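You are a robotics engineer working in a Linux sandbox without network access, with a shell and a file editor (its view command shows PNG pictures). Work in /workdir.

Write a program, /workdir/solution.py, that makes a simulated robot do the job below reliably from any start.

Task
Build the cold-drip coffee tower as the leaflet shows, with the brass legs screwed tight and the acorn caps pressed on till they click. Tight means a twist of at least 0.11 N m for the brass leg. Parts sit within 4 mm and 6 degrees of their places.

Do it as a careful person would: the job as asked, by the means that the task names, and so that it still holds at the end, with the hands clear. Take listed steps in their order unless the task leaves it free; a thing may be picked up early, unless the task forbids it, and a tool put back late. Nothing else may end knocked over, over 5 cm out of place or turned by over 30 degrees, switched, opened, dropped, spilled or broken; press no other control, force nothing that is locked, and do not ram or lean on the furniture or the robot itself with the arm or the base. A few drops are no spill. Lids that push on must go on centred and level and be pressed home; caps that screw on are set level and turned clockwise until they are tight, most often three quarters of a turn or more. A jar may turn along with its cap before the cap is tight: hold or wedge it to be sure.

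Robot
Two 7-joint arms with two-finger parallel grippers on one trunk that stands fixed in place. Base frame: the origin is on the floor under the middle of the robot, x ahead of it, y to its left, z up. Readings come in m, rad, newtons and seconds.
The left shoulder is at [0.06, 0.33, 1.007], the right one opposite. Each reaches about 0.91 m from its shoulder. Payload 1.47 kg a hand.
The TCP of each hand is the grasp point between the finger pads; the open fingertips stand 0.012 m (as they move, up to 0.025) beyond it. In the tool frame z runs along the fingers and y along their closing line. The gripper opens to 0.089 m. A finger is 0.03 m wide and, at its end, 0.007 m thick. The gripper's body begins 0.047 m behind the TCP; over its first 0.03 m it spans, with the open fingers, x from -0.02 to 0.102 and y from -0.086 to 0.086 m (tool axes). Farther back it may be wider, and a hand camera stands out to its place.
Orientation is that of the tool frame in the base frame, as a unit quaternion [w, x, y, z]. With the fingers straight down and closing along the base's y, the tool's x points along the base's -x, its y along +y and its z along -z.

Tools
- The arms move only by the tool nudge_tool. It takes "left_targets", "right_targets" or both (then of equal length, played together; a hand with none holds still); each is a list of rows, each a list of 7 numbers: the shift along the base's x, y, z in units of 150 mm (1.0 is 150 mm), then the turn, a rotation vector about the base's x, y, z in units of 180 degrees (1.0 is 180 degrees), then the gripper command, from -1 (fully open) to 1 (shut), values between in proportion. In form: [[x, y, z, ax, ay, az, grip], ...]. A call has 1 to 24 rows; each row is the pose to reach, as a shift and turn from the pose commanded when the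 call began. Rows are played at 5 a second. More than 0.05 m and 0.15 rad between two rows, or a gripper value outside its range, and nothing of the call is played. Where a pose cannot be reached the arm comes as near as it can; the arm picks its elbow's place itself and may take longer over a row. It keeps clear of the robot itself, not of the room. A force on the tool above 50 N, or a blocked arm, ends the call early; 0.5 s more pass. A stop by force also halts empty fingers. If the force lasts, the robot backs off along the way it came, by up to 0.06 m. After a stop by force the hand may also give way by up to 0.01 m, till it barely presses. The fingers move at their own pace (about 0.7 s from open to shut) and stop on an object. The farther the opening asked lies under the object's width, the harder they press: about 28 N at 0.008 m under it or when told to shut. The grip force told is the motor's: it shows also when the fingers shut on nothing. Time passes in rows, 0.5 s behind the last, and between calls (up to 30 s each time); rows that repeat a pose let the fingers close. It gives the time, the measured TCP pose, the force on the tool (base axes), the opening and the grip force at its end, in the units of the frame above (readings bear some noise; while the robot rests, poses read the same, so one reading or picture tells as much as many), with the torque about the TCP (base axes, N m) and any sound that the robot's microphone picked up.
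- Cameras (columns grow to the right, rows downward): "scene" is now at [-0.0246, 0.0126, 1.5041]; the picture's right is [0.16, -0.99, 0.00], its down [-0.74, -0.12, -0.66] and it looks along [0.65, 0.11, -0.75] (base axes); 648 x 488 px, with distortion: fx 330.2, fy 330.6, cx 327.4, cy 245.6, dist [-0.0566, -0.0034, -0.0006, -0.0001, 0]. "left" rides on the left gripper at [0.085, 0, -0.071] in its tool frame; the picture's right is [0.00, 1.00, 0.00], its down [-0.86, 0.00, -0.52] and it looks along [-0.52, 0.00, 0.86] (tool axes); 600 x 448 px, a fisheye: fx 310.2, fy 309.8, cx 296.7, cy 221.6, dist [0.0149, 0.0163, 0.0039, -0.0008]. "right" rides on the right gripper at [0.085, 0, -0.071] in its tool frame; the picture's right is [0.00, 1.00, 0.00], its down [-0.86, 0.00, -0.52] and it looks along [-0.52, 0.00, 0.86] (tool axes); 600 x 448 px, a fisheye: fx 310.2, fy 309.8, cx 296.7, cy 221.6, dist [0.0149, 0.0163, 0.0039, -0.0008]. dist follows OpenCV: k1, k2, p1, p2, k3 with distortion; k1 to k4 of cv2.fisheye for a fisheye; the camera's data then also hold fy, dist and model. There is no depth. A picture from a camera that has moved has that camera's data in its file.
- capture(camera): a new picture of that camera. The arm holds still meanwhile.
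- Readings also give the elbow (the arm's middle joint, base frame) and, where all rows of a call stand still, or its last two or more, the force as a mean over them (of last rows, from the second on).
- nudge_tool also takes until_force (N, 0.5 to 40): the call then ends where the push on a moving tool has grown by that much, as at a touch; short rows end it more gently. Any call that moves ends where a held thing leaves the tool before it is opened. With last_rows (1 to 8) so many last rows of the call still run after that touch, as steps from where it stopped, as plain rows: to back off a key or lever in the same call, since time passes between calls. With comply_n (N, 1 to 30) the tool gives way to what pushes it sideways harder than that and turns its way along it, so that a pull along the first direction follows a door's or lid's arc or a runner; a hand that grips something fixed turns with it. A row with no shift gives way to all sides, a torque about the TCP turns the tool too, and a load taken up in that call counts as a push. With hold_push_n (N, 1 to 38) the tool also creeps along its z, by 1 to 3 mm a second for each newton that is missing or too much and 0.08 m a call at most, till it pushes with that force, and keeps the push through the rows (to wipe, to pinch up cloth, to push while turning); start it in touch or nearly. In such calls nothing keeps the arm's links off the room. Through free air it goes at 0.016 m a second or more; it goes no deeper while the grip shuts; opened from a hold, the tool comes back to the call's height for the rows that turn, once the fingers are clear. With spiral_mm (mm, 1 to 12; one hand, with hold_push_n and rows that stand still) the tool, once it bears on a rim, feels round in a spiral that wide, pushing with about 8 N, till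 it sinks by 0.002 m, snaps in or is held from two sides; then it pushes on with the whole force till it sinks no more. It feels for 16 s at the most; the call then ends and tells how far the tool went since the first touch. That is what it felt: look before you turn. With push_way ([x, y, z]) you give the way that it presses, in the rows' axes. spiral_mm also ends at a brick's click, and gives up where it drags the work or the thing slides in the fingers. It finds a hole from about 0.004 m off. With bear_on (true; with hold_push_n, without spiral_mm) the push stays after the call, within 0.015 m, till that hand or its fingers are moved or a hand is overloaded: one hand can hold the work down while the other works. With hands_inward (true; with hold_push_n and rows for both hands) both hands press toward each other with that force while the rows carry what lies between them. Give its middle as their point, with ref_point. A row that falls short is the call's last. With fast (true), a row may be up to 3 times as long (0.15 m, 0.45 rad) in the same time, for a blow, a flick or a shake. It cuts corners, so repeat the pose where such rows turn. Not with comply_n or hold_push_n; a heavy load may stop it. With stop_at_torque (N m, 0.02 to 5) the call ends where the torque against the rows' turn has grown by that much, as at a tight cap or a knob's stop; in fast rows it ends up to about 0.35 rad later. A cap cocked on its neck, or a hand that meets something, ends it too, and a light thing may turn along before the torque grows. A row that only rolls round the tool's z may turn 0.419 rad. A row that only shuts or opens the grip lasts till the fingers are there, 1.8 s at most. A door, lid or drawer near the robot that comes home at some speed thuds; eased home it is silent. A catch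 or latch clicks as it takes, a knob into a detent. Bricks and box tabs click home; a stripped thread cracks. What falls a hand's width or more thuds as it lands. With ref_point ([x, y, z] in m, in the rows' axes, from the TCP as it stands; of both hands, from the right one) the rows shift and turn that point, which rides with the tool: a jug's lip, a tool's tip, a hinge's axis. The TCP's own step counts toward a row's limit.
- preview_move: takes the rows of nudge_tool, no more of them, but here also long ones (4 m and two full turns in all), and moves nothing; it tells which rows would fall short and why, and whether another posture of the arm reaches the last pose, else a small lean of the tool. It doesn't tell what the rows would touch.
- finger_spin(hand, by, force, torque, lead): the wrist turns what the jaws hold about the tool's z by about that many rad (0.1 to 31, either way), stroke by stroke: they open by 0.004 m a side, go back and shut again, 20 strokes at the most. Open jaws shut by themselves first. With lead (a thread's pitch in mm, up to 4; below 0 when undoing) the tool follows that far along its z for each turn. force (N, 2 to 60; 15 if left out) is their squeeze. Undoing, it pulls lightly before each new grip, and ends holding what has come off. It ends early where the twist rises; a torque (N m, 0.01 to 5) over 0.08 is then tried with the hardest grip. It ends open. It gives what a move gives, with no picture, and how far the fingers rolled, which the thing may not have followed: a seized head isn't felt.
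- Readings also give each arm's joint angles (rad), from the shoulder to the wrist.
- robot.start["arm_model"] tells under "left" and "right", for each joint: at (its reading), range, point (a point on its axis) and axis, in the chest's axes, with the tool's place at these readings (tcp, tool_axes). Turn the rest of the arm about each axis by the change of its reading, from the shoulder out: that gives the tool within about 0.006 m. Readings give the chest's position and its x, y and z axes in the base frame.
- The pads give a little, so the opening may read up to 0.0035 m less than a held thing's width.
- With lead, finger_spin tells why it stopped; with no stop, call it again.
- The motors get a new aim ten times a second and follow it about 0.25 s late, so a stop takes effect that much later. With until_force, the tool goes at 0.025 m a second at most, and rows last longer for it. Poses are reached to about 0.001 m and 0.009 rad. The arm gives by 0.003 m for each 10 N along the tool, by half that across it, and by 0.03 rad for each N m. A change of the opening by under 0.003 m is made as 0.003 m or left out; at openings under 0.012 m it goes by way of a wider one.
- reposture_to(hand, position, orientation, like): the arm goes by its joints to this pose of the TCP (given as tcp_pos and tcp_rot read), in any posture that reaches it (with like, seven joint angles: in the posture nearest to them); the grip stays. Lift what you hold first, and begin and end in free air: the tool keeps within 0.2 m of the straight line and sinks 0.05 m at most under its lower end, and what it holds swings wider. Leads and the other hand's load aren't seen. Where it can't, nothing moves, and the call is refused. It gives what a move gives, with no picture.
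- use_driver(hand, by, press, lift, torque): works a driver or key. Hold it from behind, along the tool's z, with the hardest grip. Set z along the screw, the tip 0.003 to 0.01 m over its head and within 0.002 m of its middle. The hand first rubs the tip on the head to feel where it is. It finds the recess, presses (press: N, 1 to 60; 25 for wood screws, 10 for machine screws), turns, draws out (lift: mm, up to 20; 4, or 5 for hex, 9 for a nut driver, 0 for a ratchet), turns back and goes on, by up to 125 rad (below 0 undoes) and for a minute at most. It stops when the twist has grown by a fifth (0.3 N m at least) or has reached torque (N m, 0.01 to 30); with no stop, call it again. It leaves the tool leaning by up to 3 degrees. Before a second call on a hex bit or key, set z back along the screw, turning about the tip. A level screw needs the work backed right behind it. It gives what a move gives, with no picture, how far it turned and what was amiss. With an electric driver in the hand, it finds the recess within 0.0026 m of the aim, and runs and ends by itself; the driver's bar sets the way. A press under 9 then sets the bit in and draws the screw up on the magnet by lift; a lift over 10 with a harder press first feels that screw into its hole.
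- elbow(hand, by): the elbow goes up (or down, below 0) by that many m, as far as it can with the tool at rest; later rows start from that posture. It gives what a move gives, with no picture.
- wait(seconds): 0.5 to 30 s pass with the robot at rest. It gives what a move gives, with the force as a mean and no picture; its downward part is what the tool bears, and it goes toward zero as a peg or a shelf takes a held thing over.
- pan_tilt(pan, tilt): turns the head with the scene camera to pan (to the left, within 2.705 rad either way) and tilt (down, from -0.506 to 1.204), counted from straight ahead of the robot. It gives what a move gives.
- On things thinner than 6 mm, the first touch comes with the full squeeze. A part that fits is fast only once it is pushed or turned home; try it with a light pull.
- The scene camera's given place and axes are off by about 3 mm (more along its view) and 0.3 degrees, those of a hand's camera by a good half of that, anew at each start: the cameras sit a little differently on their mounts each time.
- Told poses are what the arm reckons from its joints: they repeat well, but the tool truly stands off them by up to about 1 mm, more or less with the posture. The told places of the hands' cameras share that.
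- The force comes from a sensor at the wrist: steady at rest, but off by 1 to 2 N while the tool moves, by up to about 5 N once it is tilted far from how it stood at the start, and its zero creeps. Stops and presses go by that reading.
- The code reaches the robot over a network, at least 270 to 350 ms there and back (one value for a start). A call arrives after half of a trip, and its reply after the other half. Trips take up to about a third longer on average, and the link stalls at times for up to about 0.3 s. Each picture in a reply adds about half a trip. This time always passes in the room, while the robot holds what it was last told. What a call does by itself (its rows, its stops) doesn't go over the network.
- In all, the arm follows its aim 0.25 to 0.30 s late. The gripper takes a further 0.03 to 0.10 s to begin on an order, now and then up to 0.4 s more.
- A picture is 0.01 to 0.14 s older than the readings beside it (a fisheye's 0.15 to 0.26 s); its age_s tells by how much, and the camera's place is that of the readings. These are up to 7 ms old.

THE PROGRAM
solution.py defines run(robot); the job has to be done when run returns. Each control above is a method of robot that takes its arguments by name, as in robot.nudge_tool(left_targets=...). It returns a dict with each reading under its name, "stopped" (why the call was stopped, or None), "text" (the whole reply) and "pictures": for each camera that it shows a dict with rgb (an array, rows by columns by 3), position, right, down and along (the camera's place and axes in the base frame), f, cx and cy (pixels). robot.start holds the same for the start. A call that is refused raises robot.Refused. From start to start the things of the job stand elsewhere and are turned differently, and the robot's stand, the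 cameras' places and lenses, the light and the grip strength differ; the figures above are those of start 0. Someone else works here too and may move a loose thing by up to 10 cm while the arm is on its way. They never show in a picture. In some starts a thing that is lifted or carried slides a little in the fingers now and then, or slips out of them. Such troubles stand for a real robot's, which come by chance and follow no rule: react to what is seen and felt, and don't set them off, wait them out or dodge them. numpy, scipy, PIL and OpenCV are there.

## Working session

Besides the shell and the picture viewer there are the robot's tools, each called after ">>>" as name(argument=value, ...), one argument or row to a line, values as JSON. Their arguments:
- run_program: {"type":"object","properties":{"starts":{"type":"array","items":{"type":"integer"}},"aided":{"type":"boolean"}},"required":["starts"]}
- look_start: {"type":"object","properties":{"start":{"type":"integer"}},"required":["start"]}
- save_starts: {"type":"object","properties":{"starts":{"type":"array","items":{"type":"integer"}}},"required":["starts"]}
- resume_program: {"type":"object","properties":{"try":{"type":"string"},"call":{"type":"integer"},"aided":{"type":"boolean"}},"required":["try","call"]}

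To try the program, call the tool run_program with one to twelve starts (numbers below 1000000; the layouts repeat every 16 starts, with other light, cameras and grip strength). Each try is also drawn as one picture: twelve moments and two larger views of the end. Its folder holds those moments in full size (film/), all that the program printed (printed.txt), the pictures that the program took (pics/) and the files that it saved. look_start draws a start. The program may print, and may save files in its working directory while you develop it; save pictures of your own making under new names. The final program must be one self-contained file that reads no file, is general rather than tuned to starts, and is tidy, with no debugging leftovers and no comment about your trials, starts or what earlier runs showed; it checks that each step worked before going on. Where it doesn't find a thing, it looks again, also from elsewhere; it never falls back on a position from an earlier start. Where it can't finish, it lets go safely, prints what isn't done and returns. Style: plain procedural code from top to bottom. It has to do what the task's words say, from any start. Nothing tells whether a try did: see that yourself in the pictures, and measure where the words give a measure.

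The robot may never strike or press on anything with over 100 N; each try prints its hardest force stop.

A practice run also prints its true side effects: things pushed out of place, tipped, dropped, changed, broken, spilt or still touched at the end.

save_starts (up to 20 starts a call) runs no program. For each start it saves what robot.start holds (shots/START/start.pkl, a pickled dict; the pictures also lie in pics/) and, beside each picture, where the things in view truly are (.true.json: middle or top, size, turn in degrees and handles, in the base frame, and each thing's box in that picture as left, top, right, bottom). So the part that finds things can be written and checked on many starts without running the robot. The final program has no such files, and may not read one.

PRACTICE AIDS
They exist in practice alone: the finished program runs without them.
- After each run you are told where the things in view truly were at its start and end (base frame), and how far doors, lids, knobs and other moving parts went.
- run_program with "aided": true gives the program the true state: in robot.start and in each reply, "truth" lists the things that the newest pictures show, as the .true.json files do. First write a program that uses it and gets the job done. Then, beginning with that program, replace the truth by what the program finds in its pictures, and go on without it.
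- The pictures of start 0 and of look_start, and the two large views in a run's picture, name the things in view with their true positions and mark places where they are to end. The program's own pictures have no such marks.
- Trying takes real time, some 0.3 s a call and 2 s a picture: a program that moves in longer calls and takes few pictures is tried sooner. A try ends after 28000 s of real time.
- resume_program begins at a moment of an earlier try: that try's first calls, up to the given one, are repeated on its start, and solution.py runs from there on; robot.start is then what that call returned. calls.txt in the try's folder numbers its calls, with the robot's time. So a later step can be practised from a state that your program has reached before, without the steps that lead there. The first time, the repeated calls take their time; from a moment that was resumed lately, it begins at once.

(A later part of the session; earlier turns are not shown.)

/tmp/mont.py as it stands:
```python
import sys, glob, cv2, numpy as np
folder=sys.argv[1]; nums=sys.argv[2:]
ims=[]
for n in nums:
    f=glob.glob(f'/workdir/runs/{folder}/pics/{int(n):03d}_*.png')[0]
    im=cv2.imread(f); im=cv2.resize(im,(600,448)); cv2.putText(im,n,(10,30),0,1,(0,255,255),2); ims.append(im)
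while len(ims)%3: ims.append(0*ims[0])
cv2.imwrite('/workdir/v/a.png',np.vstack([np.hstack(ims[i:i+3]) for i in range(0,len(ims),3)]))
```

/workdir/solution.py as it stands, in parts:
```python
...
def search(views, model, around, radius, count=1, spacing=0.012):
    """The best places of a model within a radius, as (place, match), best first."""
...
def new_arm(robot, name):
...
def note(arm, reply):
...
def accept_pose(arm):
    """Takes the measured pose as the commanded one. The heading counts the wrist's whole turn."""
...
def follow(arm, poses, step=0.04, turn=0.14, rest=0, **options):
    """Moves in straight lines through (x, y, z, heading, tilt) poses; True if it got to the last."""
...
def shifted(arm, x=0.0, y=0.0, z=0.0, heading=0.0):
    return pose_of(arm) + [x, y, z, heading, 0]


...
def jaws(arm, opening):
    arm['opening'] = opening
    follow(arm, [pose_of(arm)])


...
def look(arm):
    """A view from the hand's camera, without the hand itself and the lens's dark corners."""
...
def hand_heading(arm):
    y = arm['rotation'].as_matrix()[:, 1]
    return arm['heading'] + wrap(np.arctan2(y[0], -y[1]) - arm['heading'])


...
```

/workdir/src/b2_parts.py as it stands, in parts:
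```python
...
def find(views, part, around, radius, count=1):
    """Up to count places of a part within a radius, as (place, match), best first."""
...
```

View /workdir/v/b.png

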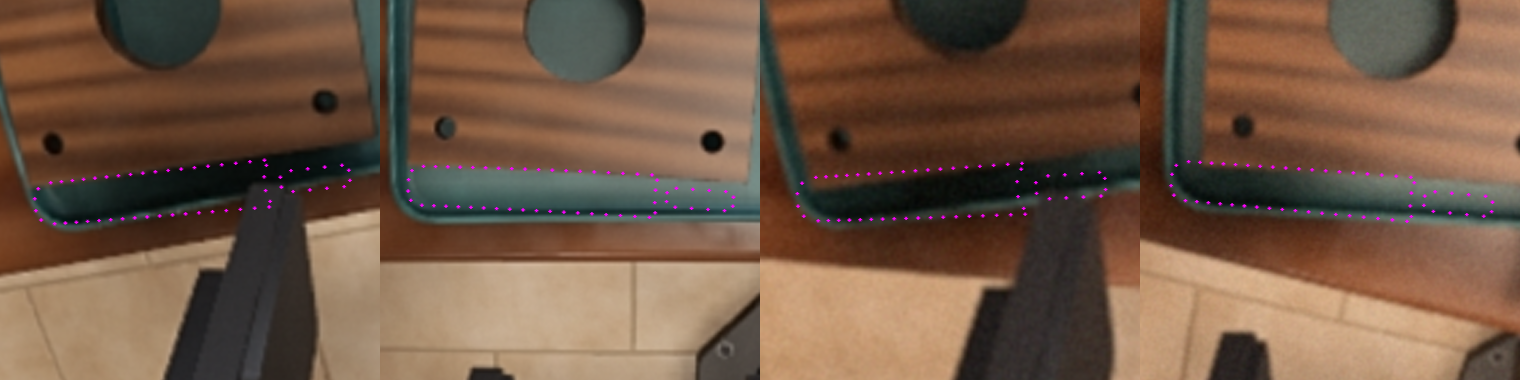

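```bash
cd /workdir; ls runs/035_start85/pics/*.png | tail -12; ls runs/035_start96/pics/*.png | tail -12; cat dev/proxy.py; cat dev/show.py; cat dev/vt.py
```

```text
runs/035_start85/pics/440_right.png
runs/035_start85/pics/444_right.png
runs/035_start85/pics/446_right.png
runs/035_start85/pics/453_right.png
runs/035_start85/pics/456_left.png
runs/035_start85/pics/458_left.png
runs/035_start85/pics/462_left.png
runs/035_start85/pics/466_left.png
runs/035_start85/pics/470_left.png
runs/035_start85/pics/472_left.png
runs/035_start85/pics/475_left.png
runs/035_start85/pics/477_left.png
runs/035_start96/pics/136_left.png
runs/035_start96/pics/138_left.png
runs/035_start96/pics/140_left.png
runs/035_start96/pics/145_left.png
runs/035_start96/pics/149_left.png
runs/035_start96/pics/151_left.png
runs/035_start96/pics/165_left.png
runs/035_start96/pics/167_left.png
runs/035_start96/pics/169_left.png
runs/035_start96/pics/173_left.png
runs/035_start96/pics/177_left.png
runs/035_start96/pics/180_left.png


# ---- development only
import pickle as _pk, traceback as _tb, time as _tm
class Proxy:
    def __init__(s, robot):
        s.r = robot; s.start = robot.start; s.n = 0; s.meta = []; s.last = dict(robot.start); s.truth = robot.start.get('truth', [])
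        s.log = open('log.txt', 'w'); s.Refused = robot.Refused
    def __getattr__(s, name):
        def f(**kw):
            r = getattr(s.r, name)(**kw); s.n += 1
            s.last.update({k: v for k, v in r.items() if k != 'pictures'})
            if name == 'capture':
                s.truth = r.get('truth', [])
                s.meta.append(dict(n=s.n, cam=kw['camera'], tag=DEV.get('tag'), truth=s.truth, read={k: v for k, v in s.last.items() if k.startswith(kw['camera'])}))
                s.say(f"{s.n:4d} capture {kw['camera']} #{len(s.meta) - 1}")
            elif name != 'preview_move':
                h = kw.get('hand') or ('left' if 'left_targets' in kw else 'right')
                extra = [l for l in r['text'].split('\n') if not l.startswith(('time', 'left_', 'right_', 'chest', 'head', 'left joints', 'right joints', 'stops so far', 'stopped'))]
                st = (r['stopped'] or '').split('; the commanded')[0].replace('the force on the tool changed by as much as was asked', 'TOUCH').replace('stopped in ', '')
                opts = {k: v for k, v in kw.items() if not k.endswith('targets') and k not in ('hand', 'push_way')}
                s.say(f"{s.n:4d} {r['time']:6.1f} {h[0]} {' '.join('%.1f' % (1000 * x) for x in r[h + '_tcp_pos'])} F{r[h + '_contact_force']} Tz{r[h + '_wrist_torque'][2]} gap{r[h + '_finger_gap'] * 1000:.1f} J6,7 {np.round(r[h + '_joint angles'][5:], 1).tolist()} {opts or ''} {st[:130]} {extra or ''}")
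            return r
        return f
    def say(s, t):
        s.log.write(t + '\n'); s.log.flush()
DEV = {}
def dbg(*a):
    np.set_printoptions(precision=4, suppress=True); a = [np.round(x, 1) if isinstance(x, np.ndarray) and a[0] in ("hold", "tower", "seated", "sighted", "pin", "pins", "over seat", "after spiral", "NOTE pushed", "cap touch") else x for x in a]
    DEV['p'].say('     > ' + ' '.join(('%.4g' % x) if isinstance(x, float) else str(x) for x in a))
_run = run
def run(robot):
    p = DEV['p'] = Proxy(robot)
    try: _run(p)
    except Exception:
        t = _tb.format_exc(); p.say(t); print(t.splitlines()[-1])
    _pk.dump(p.meta, open('meta.pkl', 'wb'))
_TN = {'carafe': 'cold brew carafe', 'lid': 'drip tank lid', 'base': 'coffee tower base'}
def TRUTH(part, place, heading=0.0):
    T = [t for t in DEV['p'].truth if t['name'] == _TN.get(part['name'], part['name'])]
    if not T: return ''
    t = min(T, key=lambda t: apart(t['centre'], place) + abs(t['foot_top_z'][0] - place[2]))
    if apart(t['centre'], place) > 0.15: return ''
    d = turned(np.array(t['centre'][:2]) - place[:2], -heading) * 1000
    return 'TRUE-est %.1f %.1f z%.1f tilt %s' % (*d, (t['foot_top_z'][0] - place[2]) * 1000, t['tilt']) + (' yaw %.1f' % np.degrees(wrap(np.radians(t['yaw']) - place[3], np.pi)) if 'half' in part else '')
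_PARTS = {p['name']: p for p in (BASE, LEG, CARAFE, WIDE, CUP, FILTER, POST, NARROW, CAP, TANK, LID)}
def _save(name, world):
    dbg('=====', name, 'call', DEV['p'].n)
    w = {**world, 'things': [{**t, 'part': t['part']['name']} for t in world['things']]}
    DEV.setdefault('saves', {})[name] = dict(n=DEV['p'].n, step=DEV['step'], world=_pk.dumps(w), arms=[{k: a[k] for k in ('mount', 'opening')} for a in DEV['arms']])
    _pk.dump(DEV['saves'], open('saves.pkl', 'wb'))
def _load(left, right, world):
    DEV['arms'] = left, right
    if 'RESUME' not in globals(): return 0
    s = _pk.loads(bytes.fromhex(RESUME)); world.update(_pk.loads(s['world'])); DEV['p'].n = s['n']
    for t in world['things']: t['part'] = _PARTS[t['part']]; t.setdefault('lying', False); t.setdefault('stock', t['place'])
    for a, d in zip((left, right), s['arms']): a.update(d)
    return s['step']
DEV.update(save=_save, load=_load)
def _refuse(part):
    n = DEV.get('REFUSE', {}).get(part['name'], 0)
    if n: DEV['REFUSE'][part['name']] = n - 1
    return n > 0
DEV['refuse'] = _refuse
def _topple(arm, world, thing):
    """Practice only: lays the held part on the tray (or drops it tipped)."""
    todo = DEV.get('TOPPLE', {}).get(thing['part']['name'])
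    if not todo: return False
    turn, tilt = todo.pop(0)
    dbg('NOTE topple', turn, tilt)
    put_aside(arm, world, turns=(turn,), tilt=arm['hold'][4] + tilt)
    go(arm, world, shifted(arm, z=0.08)); follow(arm, [pose_of(arm)], rest=6)
    return True
DEV['topple'] = _topple
import sys,re,glob
f=glob.glob(f'/workdir/runs/{sys.argv[1]}*/log.txt')[0]
L=open(f).read().split('\n'); a=int(sys.argv[2]) if len(sys.argv)>2 else 0; b=int(sys.argv[3]) if len(sys.argv)>3 else 10**6
n=0
for l in L:
    m=re.match(r'\s*(\d+) ',l)
    if m: n=int(m[1])
    if a<=n<=b and ' capture ' not in l:
        l=re.sub(r'^\s*(\d+)\s+\d+\.\d ',r'\1 ',l); l=re.sub(r'Tz\S+ ','',l); l=l.replace("{'until_force': ",'u{').replace('J6,7 ','')
        print(re.sub(r' +',' ',l)[:170])
import sys, json, glob, os, pickle, time
for _f in sorted(glob.glob('/workdir/src/*.py')): exec(open(_f).read())
np.set_printoptions(precision=4, suppress=True, linewidth=200)
def dbg(*a): pass
def loadpic(path):
    d = json.load(open(path[:-4] + '.json'))
    for k in ('position', 'right', 'down', 'along', 'dist'): d[k] = np.array(d[k], float)
    d['rgb'] = cv2.imread(path)[..., ::-1].copy()
    return d
class Fake:
    def __init__(s, pic): s.pic = pic
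    def capture(s, camera): return {'pictures': {camera: s.pic}}
def loadrun(run):
    run = '/workdir/runs/' + run
    M = pickle.load(open(run + '/meta.pkl', 'rb')); F = [f for f in sorted(glob.glob(run + '/pics/*.png'), key=lambda f: int(os.path.basename(f).split('_')[0])) if not os.path.basename(f).startswith('000')]
    assert len(M) == len(F), (len(M), len(F))
    for m, f in zip(M, F): m['file'] = f
    return M
def view_of(m, mount=None):
    pic = loadpic(m['file'])
    if m['cam'] == 'scene': return prepare(pic)
    arm = {'name': m['cam'], 'robot': Fake(pic), 'heard': '', 'mount': np.zeros(6) if mount is None else mount}
    note(arm, m['read']); return look(arm)
def true(M, name):
    T = {}
    for m in M:
        for t in m['truth']:
            if t['name'] == name: T[tuple(t['centre'])] = np.array([*t['centre'][:2], t['foot_top_z'][0], np.radians(t['yaw'])])
    return list(T.values())
def draw(view, items, zoom=4, pad=12, size=None):
    ms=[outline(view,m,p) for m,p in items]
    allp=np.vstack([m[0][0] for m in ms]); H,W=view['rgb'].shape[:2]
    lo=np.clip(allp.min(0)-pad,0,[W-20,H-20]).astype(int); hi=np.clip(allp.max(0)+pad,20,[W,H]).astype(int)
    if size:
        c=(lo+hi)/2; half=max(hi-lo)/2; zoom=size/(2*half); lo=c-half
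        im=cv2.warpAffine(view['rgb'],np.array([[zoom,0,-lo[0]*zoom],[0,zoom,-lo[1]*zoom]]),(size,size),flags=cv2.INTER_CUBIC)
    else:
        im=cv2.warpAffine(view['rgb'],np.array([[zoom,0,-lo[0]*zoom],[0,zoom,-lo[1]*zoom]],float),tuple(((hi-lo)*zoom).astype(int)),flags=cv2.INTER_CUBIC)
    for (mid,n),col in zip(ms,[(255,0,255),(0,255,0),(0,255,255),(255,255,0)]*20):
        for p in mid[0]: cv2.circle(im,tuple(int(x) for x in np.clip(np.round((p-lo)*zoom*16),-1e6,1e6)),18,col,-1,cv2.LINE_AA,4)
    return im
def sheet(ims,cols,path='/workdir/v/a.png'):
    h=max(i.shape[0] for i in ims); w=max(i.shape[1] for i in ims)
    ims=[np.pad(i,((0,h-i.shape[0]),(0,w-i.shape[1]),(0,0))) for i in ims]
    while len(ims)%cols: ims.append(ims[0]*0)
    cv2.imwrite(path,np.vstack([np.hstack(ims[i:i+cols]) for i in range(0,len(ims),cols)])[...,::-1])
import re
PARTS = {p['name']: p for p in (BASE, LEG, CARAFE, WIDE, CUP, FILTER, POST, NARROW, CAP, TANK, LID)}
_TN = {'carafe': 'cold brew carafe', 'lid': 'drip tank lid', 'base': 'coffee tower base'}
def events(run, kind):
    """(meta, part, true place or None, tilt, mount, line) for each capture followed by a dbg line of this kind."""
    M = loadrun(run); byn = {m['n']: m for m in M}
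    S = list(pickle.load(open(f'/workdir/runs/{run}/saves.pkl', 'rb')).values())[-1]
    out, m = [], None
    for l in open(f'/workdir/runs/{run}/log.txt'):
        if ' capture ' in l: m = byn[int(l.split()[0])]
        elif l.strip().startswith('> ' + kind + ' '):
            name = l.strip()[len(kind) + 3:].split(' [')[0]; part = PARTS[name]
            tcp = np.array(m['read'][m['cam'] + '_tcp_pos'])
            T = [t for t in m['truth'] if t['name'] == _TN.get(name, name)]
            t = min(T, key=lambda t: np.linalg.norm(t['centre'] - tcp)) if T else None
            if t and apart(t['centre'], tcp) > 0.12: t = None
            out.append((m, part, np.array([*t['centre'][:2], t['foot_top_z'][0], np.radians(t['yaw'])]) if t else None, t and t['tilt'], S['arms'][m['cam'] == 'right']['mount'], l.strip()))
    return out
```

```bash
cd /workdir; python3 /tmp/mont.py 035_start85 462 466 470 472 475 477; cp v/a.png v/b.png; python3 /tmp/mont.py 035_start96 167 169 173 177 180 165;
```

```text
(no output)
```

View /workdir/v/b.png

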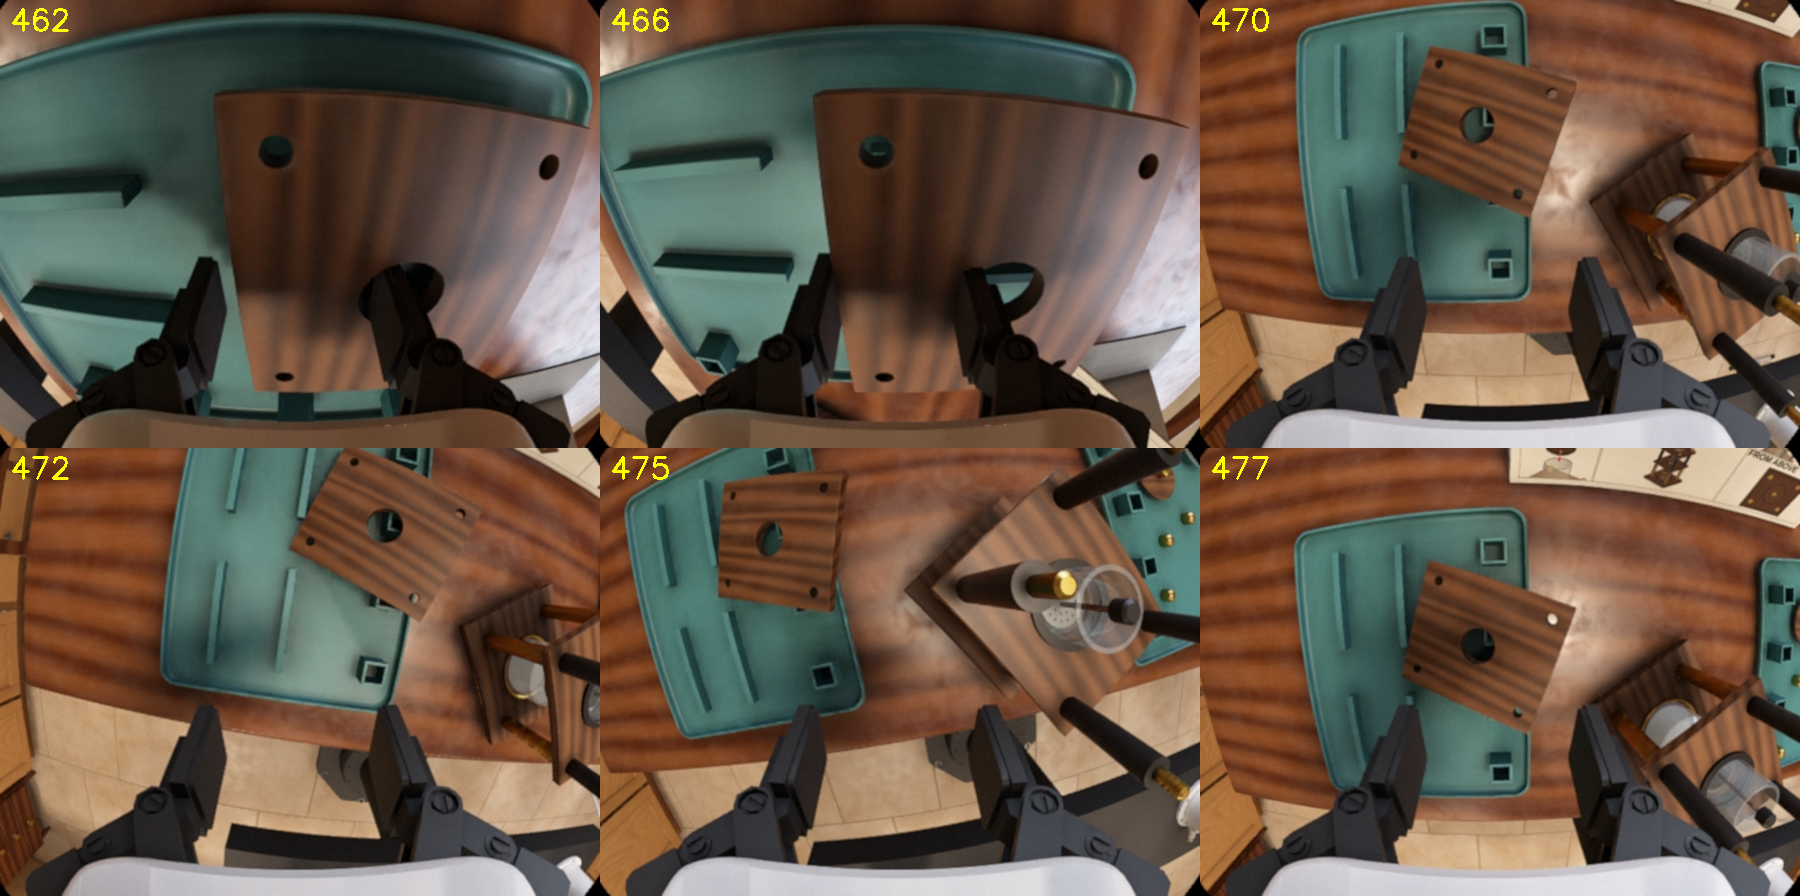

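View /workdir/v/a.png

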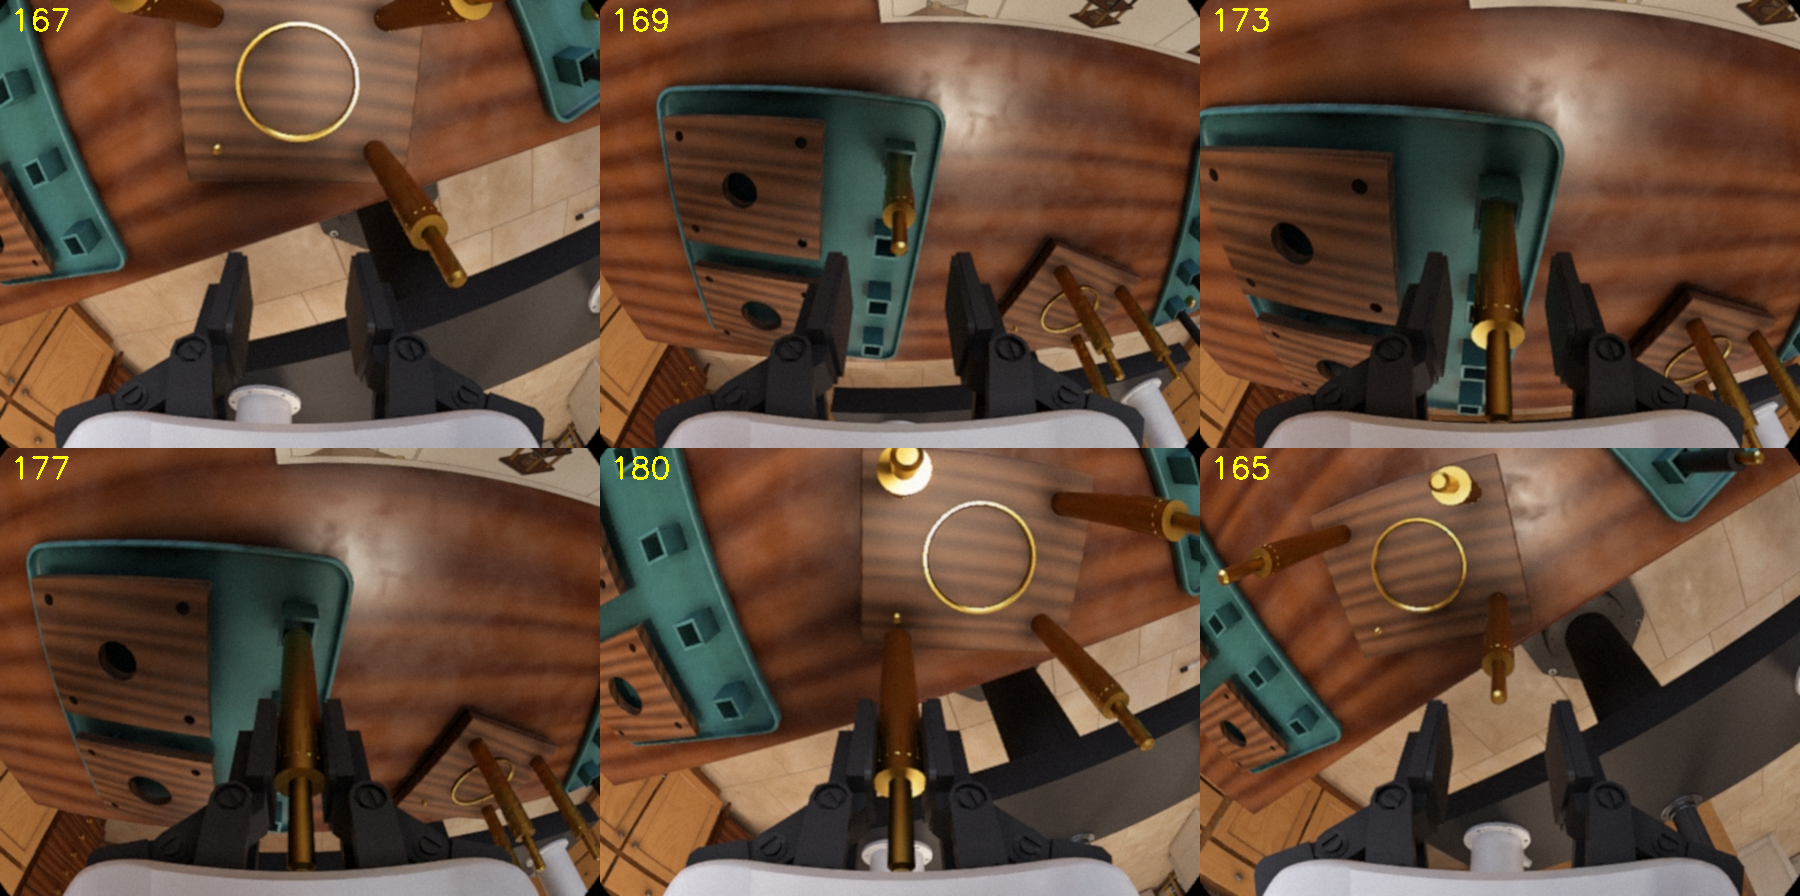

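```bash
cd /workdir; cat src/f_steps.py | sed -n 95,150p; cat dev/final.py; grep -h -A6 "finger_spin\|'by': 30" runs/034_start77/log.txt | head -40 | cut -c1-420
```

```text
    dbg('mount', arm['mount'] * 1000)
    for thing in world['things']: dbg(thing['part']['name'], thing['place'], TRUTH(thing['part'], thing['place']))
    rims = [tray_solid(np.array([a, b, b, a]), TRAY + 0.012) for a, b in zip(corners, np.roll(corners, 1, 0))]
    sockets = [(place, np.zeros(2), 0.019, TRAY + 0.03) for part, place in found if part is LEG or part is POST]
    world['fixtures'][tray] = tray_solid(corners, TRAY)
    world['fixtures'] += rims + sockets


def find_left_parts(left, right, world):
    survey(left, world, 0, [(LEG, 4), (WIDE, 1), (NARROW, 1)])
    park(left, world)


def find_right_parts(left, right, world):
    survey(right, world, 1, [(POST, 4), (CAP, 4), (CARAFE, 1), (CUP, 1), (FILTER, 1), (TANK, 1), (LID, 1)])
    park(right, world)


def screw_tight(arm, world, thing, seat):
    """Screws down the leg that the hand has set on its stud."""
    if arm['tilt'] > 0.03:
        let_go(arm, LEG)
        thing.update(place=seat.copy(), hunted=True)
        height = seat[2] + LEG['tip'] + tip_depth(LEG['width'], 0)
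        if not any(grasp(arm, world, thing, over(arm, thing['place'], height, turn)) for turn in (0, 0.7, -0.7)):
            raise Unfinished('a brass leg cannot be taken for screwing')
    drop_hold(arm)
    rolled = 0.0
    for _ in range(4):
        note(arm, arm['robot'].finger_spin(hand=arm['name'], by=30, force=15, torque=0.17, lead=1.0))
        accept_pose(arm)
        rolled += sum(abs(float(line.split()[2])) for line in arm['text'].splitlines()
                      if line.startswith('fingers rolled:'))
        if 'twist' in arm['text']:
            break
    dbg('rolled', rolled)
    jaws(arm, 0.0)
    idle = arm['twist']
    for _ in range(15):
        follow(arm, [shifted(arm, heading=-0.02)], turn=0.01, rest=3)
        tight = arm['twist'] - idle > 0.15
        if tight:
            break
    jaws(arm, LEG['opening'])
    seat[2] = TABLE + 0.024
    if not tight or rolled < 20:
        raise Unfinished('a brass leg does not tighten')
    thing.update(place=seat.copy(), built=True)
    travel(arm, [over(arm, arm['goal'], arm['goal'][2])])


def press_home(arm, world, cap, turn):
    """Pushes a cap straight down with the shut fingertips, ever harder, until it clicks.
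    A hand that has to lean bears on the cap's apex with their low edge, so as not to cock it."""
    arm['opening'] = 0.0
    above, heading = cap['place'][:3] + 0.04 * UP, bearing(arm, cap['place']) + turn
"""Builds the clean solution.py from src/."""
import ast, glob, re
s = '\n\n'.join(open(f).read().rstrip('\n') + '\n' for f in sorted(glob.glob('/workdir/src/*.py')))
s = s.replace(" and not DEV['refuse'](part)", '')
for line in ("    first = DEV['load'](left, right, world)\n", "        if number < first: continue\n",
             "        DEV['step'] = number; DEV['save'](step.__name__, world)\n",
             "            if DEV['topple'](arm, world, thing): continue\n"):
    assert s.count(line) == 1, line
    s = s.replace(line, '')
def is_dev(n):
    return isinstance(n, ast.Expr) and isinstance(n.value, ast.Call) and re.match(r'dbg|DEV', ast.unparse(n.value.func))
drop = set()
for n in ast.walk(ast.parse(s)):
    if is_dev(n): drop |= set(range(n.lineno, n.end_lineno + 1))
s = ''.join(l for i, l in enumerate(s.splitlines(True), 1) if i not in drop)
assert not re.search('dbg|DEV|TRUTH', s)
compile(s, 'solution.py', 'exec'); open('/workdir/solution.py', 'w').write(s)
for i, l in enumerate(s.splitlines(), 1):
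    if len(l) > 120: print('long', i, l.strip()[:60])
tree = ast.parse(s)
loads = [n.id for n in ast.walk(tree) if isinstance(n, ast.Name) and isinstance(n.ctx, ast.Load)]
for n in tree.body:
    if isinstance(n, ast.FunctionDef):
        used = {m.id for m in ast.walk(n) if isinstance(m, ast.Name) and isinstance(m.ctx, ast.Load)}
        stored = {m.id for m in ast.walk(n) if isinstance(m, ast.Name) and isinstance(m.ctx, ast.Store)} | {a.arg for a in n.args.args}
        if stored - used - {'_', 'left', 'right'}: print('unused in', n.name, stored - used - {'_'})
        if n.name not in loads and n.name != 'run': print('unused function', n.name)
    if isinstance(n, ast.Assign):
        for m in ast.walk(n.targets[0]):
            if isinstance(m, ast.Name) and m.id not in loads: print('unused const', m.id)
print(len(s.splitlines()), 'lines')
  75  244.9 l 640.0 170.1 885.7 F[0.0, 0.0, 0.2] Tz-0.01 gap28.1 J6,7 [1.1, -2.9] {'by': 30, 'force': 15, 'torque': 0.17, 'lead': 1.0}  ['fingers rolled: 18.85', 'strokes: 7']
  76  278.6 l 639.8 169.8 885.0 F[0.1, 0.0, 0.2] Tz0.0 gap28.1 J6,7 [1.1, -1.9] {'by': 30, 'force': 15, 'torque': 0.17, 'lead': 1.0} the twist at the wrist rose to the torque asked for ['fingers rolled: 5.411', 'strokes: 4']
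     > rolled 24.26
  77  279.6 l 639.9 169.8 885.0 F[-0.2, -0.2, 0.4] Tz-0.03 gap17.6 J6,7 [1.1, -1.9]   
  78  281.7 l 639.9 169.8 885.0 F[0.1, -0.2, 0.6] Tz0.28 gap17.6 J6,7 [1.1, -1.9]   
  79  282.9 l 639.9 169.8 885.0 F[0.0, 0.1, 0.2] Tz0.0 gap39.6 J6,7 [1.1, -1.9]   
  80  286.8 l 639.9 169.4 885.1 F[0.1, -0.1, 0.1] Tz0.01 gap39.6 J6,7 [1.1, 0.0]   
  81  288.8 l 639.9 169.9 967.0 F[0.2, 0.1, 0.3] Tz-0.01 gap39.6 J6,7 [1.3, 0.0]   
--
 101  379.5 l 587.6 251.3 886.1 F[0.0, -0.3, 0.2] Tz0.02 gap28.1 J6,7 [0.9, -2.7] {'by': 30, 'force': 15, 'torque': 0.17, 'lead': 1.0}  ['fingers rolled: 18.5', 'strokes: 7']
 102  421.9 l 586.7 251.2 884.8 F[-0.1, -0.2, 0.2] Tz0.0 gap27.6 J6,7 [0.9, -0.1] {'by': 30, 'force': 15, 'torque': 0.17, 'lead': 1.0} the twist at the wrist rose to the torque asked for ['fingers rolled: 6.336', 'strokes: 5']
     > rolled 24.84
 103  423.5 l 586.7 251.2 884.8 F[0.1, 0.1, 0.4] Tz0.02 gap17.6 J6,7 [0.9, -0.1]   
 104  425.5 l 586.7 251.4 884.8 F[0.0, -0.2, 0.2] Tz0.16 gap17.6 J6,7 [0.9, -0.2]   
 105  427.6 l 586.7 251.4 884.8 F[-0.2, -0.2, 0.4] Tz0.17 gap17.6 J6,7 [0.9, -0.2]   
 106  428.8 l 586.7 251.4 884.8 F[-0.1, -0.1, 0.5] Tz0.01 gap39.6 J6,7 [0.9, -0.2]   
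 107  430.0 l 586.8 250.9 884.7 F[0.1, -0.3, 0.3] Tz0.0 gap39.6 J6,7 [0.9, 0.0]   
--
 190  676.9 l 542.6 107.5 886.2 F[-0.1, 0.1, 0.1] Tz0.02 gap26.8 J6,7 [1.1, -3.1] {'by': 30, 'force': 15, 'torque': 0.17, 'lead': 1.0}  ['fingers rolled: 19.199', 'strokes: 7']
 191  709.9 l 543.0 107.3 885.4 F[0.1, -0.1, 0.1] Tz0.01 gap27.6 J6,7 [1.0, -1.8] {'by': 30, 'force': 15, 'torque': 0.17, 'lead': 1.0} the twist at the wrist rose to the torque asked for ['fingers rolled: 5.236', 'strokes: 4']
     > rolled 24.44
 192  711.5 l 543.1 107.3 885.4 F[0.2, -0.2, 0.2] Tz0.01 gap17.2 J6,7 [1.0, -1.8]   
 193  713.5 l 543.1 107.3 885.4 F[0.1, -0.3, 0.0] Tz0.2 gap17.2 J6,7 [1.0, -1.8]   
 194  714.8 l 543.1 107.3 885.4 F[0.2, -0.4, 0.3] Tz0.01 gap39.6 J6,7 [1.0, -1.9]   
 195  718.6 l 542.9 107.6 885.9 F[0.2, -0.2, 0.2] Tz0.02 gap39.6 J6,7 [1.0, 0.1]   
 196  720.6 l 543.3 107.2 967.3 F[0.2, 0.0, 0.0] Tz0.0 gap39.6 J6,7 [1.2, 0.1]   
--
 240  864.6 l 490.1 187.8 885.6 F[0.0, 0.0, -0.1] Tz0.01 gap27.6 J6,7 [0.9, -2.6] {'by': 30, 'force': 15, 'torque': 0.17, 'lead': 1.0}  ['fingers rolled: 18.326', 'strokes: 7']
 241  916.3 l 490.3 189.7 883.9 F[0.0, -0.3, 0.3] Tz0.01 gap27.6 J6,7 [0.9, 1.9] {'by': 30, 'force': 15, 'torque': 0.17, 'lead': 1.0} the twist at the wrist rose to the torque asked for ['fingers rolled: 6.946', 'strokes: 6']
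     > rolled 25.27
 242  917.8 l 490.3 189.7 883.9 F[-0.1, -0.3, 0.2] Tz0.0 gap17.6 J6,7 [0.9, 1.9]   
 243  919.9 l 490.3 189.7 883.9 F[0.0, -0.7, 0.2] Tz0.19 gap17.6 J6,7 [0.9, 1.9]   
 244  921.1 l 490.3 189.7 883.9 F[0.0, -0.2, 0.6] Tz0.01 gap39.6 J6,7 [0.9, 1.9]   
 245  924.7 l 490.4 189.6 884.0 F[0.0, 0.0, 0.0] Tz0.01 gap39.6 J6,7 [0.9, 0.0]   
 246  926.8 l 490.3 189.7 965.6 F[-0.2, -0.2, 0.0] Tz0.01 gap39.6 J6,7 [1.1, -0.0]   
```

```bash
cd /workdir; cp solution.py /tmp/final_v2.py; cat /tmp/final_v2.py > solution.py; cat >> solution.py <<'E'

def run(robot):
    arm = new_arm(robot, 'left'); arm['opening'] = 0.0
    def show(t): print(t, np.round(arm['position']*1000,1), arm['force'], 'Tz', arm['twist'], 'gap', arm['gap'], 'J7', arm['joints'][6], 'head %.3f' % hand_heading(arm), [l for l in arm['text'].splitlines() if not l.startswith(('time','left_','right_','chest','head'))])
    show('start')
    for _ in range(4):
        note(arm, arm['robot'].finger_spin(hand=arm['name'], by=30, force=15, torque=0.17, lead=1.0))
        accept_pose(arm); show('spin')
        if 'twist' in arm['text']:
            break
    jaws(arm, 0.0); show('shut')
    for _ in range(15):
        follow(arm, [shifted(arm, heading=-0.02)], turn=0.01, rest=3); show('turn')
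        if arm['twist'] > 0.25: break
    look(arm)
    jaws(arm, 0.04); show('open')
E
```

```text
(no output)
```

>>> resume_program(
  try="035_start96",
  call=154,
)

```text
start 96: the program ran to its end; ended at 736 s after 19 calls; force stops 0; side effects: none; picture: runs/036_start96/film.png
truly, at the start (base frame, m): coffee tower base middle [0.63, 0.106, 0.77], turned -114.0 degrees; wide-hole shelf middle [0.526, 0.47, 0.785], turned -100.0 degrees; narrow-hole shelf middle [0.688, 0.442, 0.785], turned -100.0 degrees; black post middle [0.459, -0.145, 0.819], turned -76.0 degrees; black post middle [0.537, -0.125, 0.819], turned -76.0 degrees; black post middle [0.614, -0.106, 0.819], turned -76.0 degrees; black post middle [0.692, -0.086, 0.819], turned -76.0 degrees; cold brew carafe middle [0.508, -0.316, 0.801], turned -76.0 degrees; grounds cup middle [0.617, -0.299, 0.795], turned -76.0 degrees; stem filter middle [0.592, -0.227, 0.802], turned 55.0 degrees; drip tank middle [0.73, -0.257, 0.811], turned -76.0 degrees; drip tank lid middle [0.669, -0.168, 0.777], turned -76.0 degrees; brass leg middle [0.466, 0.343, 0.832], turned -100.0 degrees; brass leg middle [0.544, 0.329, 0.832], turned -100.0 degrees; brass leg middle [0.623, 0.315, 0.832], turned -100.0 degrees; brass leg middle [0.702, 0.302, 0.832], turned -100.0 degrees
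truly, at the end (base frame, m): coffee tower base middle [0.506, 0.091, 0.77], turned -113.0 degrees; wide-hole shelf middle [0.526, 0.47, 0.785], turned -100.0 degrees; narrow-hole shelf middle [0.688, 0.442, 0.785], turned -100.0 degrees; black post middle [0.459, -0.145, 0.819], turned -76.0 degrees; black post middle [0.537, -0.125, 0.819], turned -76.0 degrees; black post middle [0.614, -0.106, 0.819], turned -76.0 degrees; black post middle [0.692, -0.086, 0.819], turned -76.0 degrees; cold brew carafe middle [0.508, -0.316, 0.801], turned -76.0 degrees; grounds cup middle [0.617, -0.299, 0.795], turned -76.0 degrees; stem filter middle [0.592, -0.227, 0.802], turned 55.0 degrees; drip tank middle [0.73, -0.257, 0.811], turned -76.0 degrees; drip tank lid middle [0.669, -0.168, 0.777], turned -76.0 degrees; brass leg middle [0.528, 0.019, 0.85], turned -136.0 degrees; brass leg middle [0.573, 0.126, 0.85], turned -122.0 degrees; brass leg middle [0.439, 0.056, 0.85], turned -135.0 degrees; brass leg middle [0.484, 0.163, 0.85], turned -117.0 degrees
0.018 J7 0.0 head -0.394 ["left joints allow a turn about the tool's z of: [2.967, -2.967]"]
turn [484.1 162.3 883.1] [-0.1 -0.5  0.7] Tz 0.17 gap 0.018 J7 -0.016 head -0.409 ["left joints allow a turn about the tool's z of: [2.967, -2.967]"]
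turn [484.1 162.3 883.1] [ 0.  -0.4  0.8] Tz 0.17 gap 0.018 J7 -0.038 head -0.429 ["left joints allow a turn about the tool's z of: [2.967, -2.967]"]
turn [483.9 162.4 883.1] [-0.3 -0.6  0.7] Tz 0.17 gap 0.018 J7 -0.061 head -0.450 ["left joints allow a turn about the tool's z of: [2.967, -3.142]"]
turn [483.8 162.5 883.1] [-0.1 -0.5  0.7] Tz 0.17 gap 0.018 J7 -0.08 head -0.470 ["left joints allow a turn about the tool's z of: [2.967, -3.142]"]
turn [483.9 162.5 883.1] [-2.7 -0.1  1.6] Tz 0.13 gap 0.018 J7 -0.105 head -0.493 ["left joints allow a turn about the tool's z of: [2.967, -3.142]"]
turn [483.9 162.5 883.1] [ 0.3 -0.6  0.7] Tz 0.13 gap 0.0177 J7 -0.122 head -0.512 ["left joints allow a turn about the tool's z of: [2.967, -3.142]"]
turn [483.8 162.5 883.1] [-0.1 -0.9  0.9] Tz 0.13 gap 0.0177 J7 -0.143 head -0.532 ["left joints allow a turn about the tool's z of: [2.793, -3.142]"]
turn [483.9 162.5 883.1] [ 0.  -0.6  0.5] Tz 0.11 gap 0.0177 J7 -0.166 head -0.555 ["left joints allow a turn about the tool's z of: [2.793, -3.142]"]
turn [483.8 162.5 883.1] [ 0.  -0.6  0.7] Tz 0.14 gap 0.0177 J7 -0.182 head -0.569 ["left joints allow a turn about the tool's z of: [2.793, -3.142]"]
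turn [483.8 162.5 883.1] [ 0.1 -0.6  0.9] Tz 0.16 gap 0.0177 J7 -0.201 head -0.590 ["left joints allow a turn about the tool's z of: [2.793, -3.142]"]
turn [483.8 162.5 883.1] [ 0.2 -0.7  0.6] Tz 0.15 gap 0.0177 J7 -0.218 head -0.609 ["left joints allow a turn about the tool's z of: [2.793, -3.316]"]
turn [483.8 162.5 883.1] [ 0.  -0.8  0.7] Tz 0.2 gap 0.0177 J7 -0.244 head -0.635 ["left joints allow a turn about the tool's z of: [2.793, -3.316]"]
turn [483.8 162.5 883.1] [ 0.1 -0.7  0.8] Tz 0.19 gap 0.0177 J7 -0.26 head -0.652 ["left joints allow a turn about the tool's z of: [2.793, -3.316]"]
turn [483.8 162.5 883.1] [-0.1 -0.7  0.7] Tz 0.16 gap 0.0177 J7 -0.284 head -0.675 ["left joints allow a turn about the tool's z of: [2.793, -3.316]"]
turn [483.8 162.6 883.1] [ 0.2 -1.1  0.8] Tz 0.18 gap 0.0177 J7 -0.298 head -0.690 ["left joints allow a turn about the tool's z of: [2.793, -3.316]"]
open [483.8 162.6 883.1] [ 0.  -0.6  0.7] Tz 0.0 gap 0.0397 J7 -0.307 head -0.698 ["left joints allow a turn about the tool's z of: [2.793, -3.316]"]
```

```bash
cd /workdir; cat runs/036_start96/printed.txt | cut -c1-260 | head -8; cp /tmp/final_v2.py solution.py; python3 - <<'E'
import re,glob
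# per leg: Tz series in the check
for f in sorted(glob.glob('/workdir/runs/03[34]*/log.txt')+glob.glob('/workdir/runs/029*/log.txt')):
    L=open(f).read().split('\n'); out=[]
    for i,l in enumerate(L):
        if '> rolled' in l:
            s=[]
            for m in L[i+1:i+20]:
                if 'gap39' in m or 'gap40' in m: break
                t=re.search(r'Tz(\S+)',m)
                if t: s.append(t[1])
            out.append(l.split()[-1]+':'+','.join(s))
    print(f.split('/')[-2], ' | '.join(out))
E
```

```text
start [483.9 162.4 884.6] [ 0.2 -0.6  0.9] Tz 0.01 gap 0.0275 J7 -2.613 head -3.012 ['fingers rolled: 18.326', 'strokes: 7']
spin [484.1 162.3 883.1] [ 0.  -0.6  0.9] Tz 0.01 gap 0.0267 J7 -0.007 head -0.401 ['fingers rolled: 6.336', 'strokes: 5', 'stopped: the twist at the wrist rose to the torque asked for']
shut [484.1 162.3 883.1] [ 0.1 -0.4  0.8] Tz 0.08 gap 0.018 J7 0.0 head -0.394 ["left joints allow a turn about the tool's z of: [2.967, -2.967]"]
turn [484.1 162.3 883.1] [-0.1 -0.5  0.7] Tz 0.17 gap 0.018 J7 -0.016 head -0.409 ["left joints allow a turn about the tool's z of: [2.967, -2.967]"]
turn [484.1 162.3 883.1] [ 0.  -0.4  0.8] Tz 0.17 gap 0.018 J7 -0.038 head -0.429 ["left joints allow a turn about the tool's z of: [2.967, -2.967]"]
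turn [483.9 162.4 883.1] [-0.3 -0.6  0.7] Tz 0.17 gap 0.018 J7 -0.061 head -0.450 ["left joints allow a turn about the tool's z of: [2.967, -3.142]"]
turn [483.8 162.5 883.1] [-0.1 -0.5  0.7] Tz 0.17 gap 0.018 J7 -0.08 head -0.470 ["left joints allow a turn about the tool's z of: [2.967, -3.142]"]
turn [483.9 162.5 883.1] [-2.7 -0.1  1.6] Tz 0.13 gap 0.018 J7 -0.105 head -0.493 ["left joints allow a turn about the tool's z of: [2.967, -3.142]"]
029_start50 24.99:0.0,0.18 | 24.4:0.0,0.19 | 24.38:-0.01,0.15 | 24.82:-0.01,0.18
029_start51 24.24:0.0,0.2 | 24.24:0.0,0.18 | 24.44:0.01,0.19 | 24.84:0.01,0.19
029_start56 25.01:0.0,0.19 | 24.26:0.0,0.16 | 24.26:0.0,0.18 | 24.44:-0.01,0.17
029_start57 24.44:-0.02,0.17 | 24.45:-0.02,0.16 | 24.85:-0.02,0.17 | 25.1:-0.03,0.15
029_start58 24.26:-0.02,0.18 | 24.26:-0.02,0.17 | 25.01:-0.01,0.17 | 25.01:-0.02,0.17
029_start59 25.01:-0.01,0.18 | 25.01:0.0,0.18 | 24.42:0.0,0.17 | 25.01:0.01,0.15,0.18
029_start61 24.24:0.0,0.27 | 24.42:0.03,0.27 | 24.99:0.01,0.17 | 24.85:0.01,0.18
029_start63 24.24:0.01,0.18 | 24.42:0.0,0.18 | 24.42:0.0,0.18 | 25.05:0.0,0.07,0.18
033_start64 24.42:0.01,0.21 | 24.4:0.0,0.27 | 24.82:0.01,0.18 | 24.64:0.0,0.14,0.17
033_start65 25.01:0.03,0.18,0.19 | 25.01:0.01,0.21 | 24.26:0.01,0.19 | 24.44:0.01,0.19
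033_start72 24.99:0.0,0.18 | 24.23:0.01,0.21 | 24.99:0.03,0.21 | 24.4:0.02,0.22
034_start76 24.1:0.02,0.21 | 24.45:0.02,0.32 | 24.45:0.0,0.2 | 24.85:0.0,0.17
034_start77 24.26:-0.03,0.28 | 24.84:0.02,0.16,0.17 | 24.44:0.01,0.2 | 25.27:0.0,0.19
034_start78 24.44:-0.02,0.12,0.12,0.1,0.1,0.12,0.12,0.13,0.14 | 24.44:-0.02,0.08,0.11,0.13,0.1,0.13,0.12,0.14 | 24.84:-0.01,0.15 | 24.84:-0.01,0.14
034_start79 24.26:-0.01,0.16 | 25.01:0.0,0.19 | 25.01:-0.01,0.2 | 25.06:0.0,0.17
034_start80 24.45:0.0,0.2 | 25.01:0.01,0.18 | 24.68:0.01,0.2 | 24.66:0.01,0.2
034_start81 25.01:-0.03,0.17 | 24.99:-0.01,0.14 | 24.24:-0.02,0.15 | 24.42:-0.01,0.19
034_start82 24.26:-0.01,0.15 | 24.44:0.0,0.18 | 24.45:-0.01,0.22 | 25.08:-0.02,0.14
034_start84 25.2:0.03,0.2 | 24.07:0.01,0.29 | 24.26:0.01,0.04,0.18 | 25.01:0.04,0.18,0.18,0.21
034_start88 25.01:-0.01,0.19 | 24.28:-0.01,0.18 | 25.01:0.0,0.18 | 24.45:0.0,0.2
034_start93 24.26:-0.01,0.34 | 25.01:0.0,0.19 | 24.84:0.0,0.28 | 25.08:0.0,0.15,0.15,0.19
```

```bash
cd /workdir; python3 - <<'E'
import re,glob
n=0;full=0
for f in sorted(glob.glob('/workdir/runs/*/log.txt')):
    L=open(f).read().split('\n'); step=''
    for i,l in enumerate(L):
        if '=====' in l: step=l.split()[2]
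        if 'left the tool' in l:
            print(f.split('/')[-2], step, re.sub(r' +',' ',l)[:60], '|', l[l.find("['"):][:110], '|', open(f.replace('log','printed')).read().strip().split('\n')[0][:70])
E
for d in runs/03[0-5]*; do echo -n "$(basename $d):$(wc -l < $d/calls.txt) "; done; cat src/e_handle.py | sed -n 1,75p
```

```text
019_start16 set_lid  538 1430.5 r 668.2 -169.0 844.8 F[0.6, -0.5, 0.0] Tz-0.02 g |   | The tower is built.
019_start22 set_lid  524 1371.2 r 680.2 -280.1 836.7 F[0.1, 0.1, 0.1] Tz0.01 gap |   | The tower is built.
021_start17 leg4  74 183.4 l 575.1 60.7 926.6 F[-0.6, -0.1, 0.1] Tz0.01 gap0. |   | Stopped: the brass leg cannot be found.
022_start34 set_carafe  196 792.8 r 529.0 -218.3 886.5 F[0.3, -0.8, 0.1] Tz-0.02 ga |   | Stopped: the acorn cap could not be fitted.
022_start34 cap1  704 1922.7 r 513.4 -86.6 829.1 F[0.8, -1.9, -0.7] Tz-0.01 g |   | Stopped: the acorn cap could not be fitted.
022_start45 set_carafe  184 757.7 r 537.0 -117.2 965.6 F[0.7, -0.4, -0.4] Tz0.01 ga |   | The tower is built.
022_start45 set_filter  266 907.3 r 585.5 -92.0 890.6 F[0.5, -0.9, -0.4] Tz0.07 gap |   | The tower is built.
034_start76 set_tank  512 1360.2 r 708.3 -361.3 890.4 F[-0.2, -0.2, 0.1] Tz-0.02  |   | The tower is built.
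034_start77 leg2  122 456.1 l 643.8 272.2 931.2 F[-0.1, -0.2, -0.1] Tz0.0 gap |   | The tower is built.
034_start88 leg1  147 606.1 l 730.1 213.5 933.3 F[-0.7, 0.7, -0.3] Tz0.0 gap0 |   | The tower is built.
030_start63:238 031_start63:737 032_start64:358 032_start65:82 032_start66:553 032_start67:547 032_start68:546 032_start69:535 032_start70:545 032_start71:532 032_start72:91 032_start73:563 032_start74:527 032_start75:545 033_start64:539 033_start65:553 033_start72:553 034_start76:559 034_start77:627 034_start78:555 034_start79:540 034_start80:541 034_start81:556 034_start82:559 034_start84:549 034_start88:568 034_start93:559 035_start83:542 035_start85:436 035_start86:545 035_start87:560 035_start89:553 035_start90:548 035_start91:596 035_start92:534 035_start94:552 035_start95:541 035_start96:176 035_start97:574 # ---------------------------------------------------------------- handling

def look_at(arm, world, xy, z, turn=0.0, tilt=0.3):
    go(arm, world, over(arm, xy, z, turn, tilt))
    return look(arm)


def taken(world, place, thing):
    """Whether the base, another loose thing or a like one stands at a place."""
    others = [other for other in world['things']
              if other['part'] is BASE or other['part'] is thing['part'] or not other['built']]
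    return any(aside(place[None], solid_of(other))[0] < 0 and abs(other['place'][2] - place[2]) < 0.015
               for other in others if other is not thing)


def hunt(arm, world, thing):
    """Looks for a loose thing, standing or toppled, from more and more sides until it is found."""
    part, around = thing['part'], thing['place']
    height = max(1.0, around[2] + 0.17)
    floors = {TRAY, TABLE, *(deck[3] for deck in decks(world) if apart(deck[0], around) < 0.15)}
    perches = {TRAY if thing['lying'] else around[2], part['level']} - floors
    views = [look_at(arm, world, around[:2] - [0.03, 0], height)]
    for x, y, radius in ((-0.09, 0.08, 0.125), (-0.09, -0.08, 0.2), (0.04, 0, 0.28)):
        views = views[-2:] + [look_at(arm, world, around[:2] + [x, y], height)]
        found = [(score, place, False) for level in floors | perches
                 for place, score in find(views, part, np.array([*around[:2], level, 0]), radius, 5)
                 if (level in perches or has_footing(world, place)) and not taken(world, place, thing)]
        if 'side' in part and not any(score > SURE_MATCH for score, _, _ in found):
            found += [(score - 0.03, place, True) for level in floors
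                      for place, score in find_lying(views, part, np.array([*around[:2], level, 0]), radius)
                      if has_footing(world, np.array([*place[:2], level]))]
        score, place, lying = max(found, key=lambda item: item[0], default=(0, None, False))
        dbg('hunt', part['name'], score, place, lying, 'other', max([f[0] for f in found if f[2] != lying], default=0))
        if score > GOOD_MATCH + 0.08:
            thing.update(place=place, lying=lying, hunted=True)
            return
    raise Unfinished(f"the {part['name']} cannot be found")


def gripping(arm, part):
    return abs(arm['gap'] - part['width']) < 0.005


def grasp(arm, world, thing, pose):
    """Shuts the jaws on a thing in a planned pose; False if the thing is not where it was."""
    part = thing['part']
    grip = turned(pose[:2] - thing['place'][:2], -thing['place'][3]), pose[3] - thing['place'][3]

    def sighted(views):
        if thing['lying']:
            place, score = track_lying(views, part, thing['place'])
        else:
            place, _ = track(views, part, thing['place'])
            score = match(views[-1:], part['model'], place)[0]
        dbg('sighted', part['name'], (place - thing['place']) * 1000, score, TRUTH(part, place))
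        if score < (WEAK_MATCH if thing.get('hunted') else GOOD_MATCH):
            return False
        thing['place'] = place
        pose[:2], pose[3] = place[:2] + turned(grip[0], place[3]), place[3] + grip[1]
        return True

    pose = pose.copy()
    arm['opening'] = part['opening']
    hover = 0.02 + (part['radius'] + 0.007 if thing['lying'] else part['height'] - part['tip'])
    go(arm, world, pose + [0, 0, hover, 0, 0])
    views = [look(arm)]
    if not sighted(views):
        return False
    settle(arm, np.array([*pose[:2], arm['goal'][2], pose[3], arm['tilt']]))
    if not feel(arm, pose, force=3, step=0.005):
        travel(arm, [pose], rest=1)
        if sighted(views + [look(arm)]):
            settle(arm, pose)
            jaws(arm, 0.0)
            if gripping(arm, part):
```

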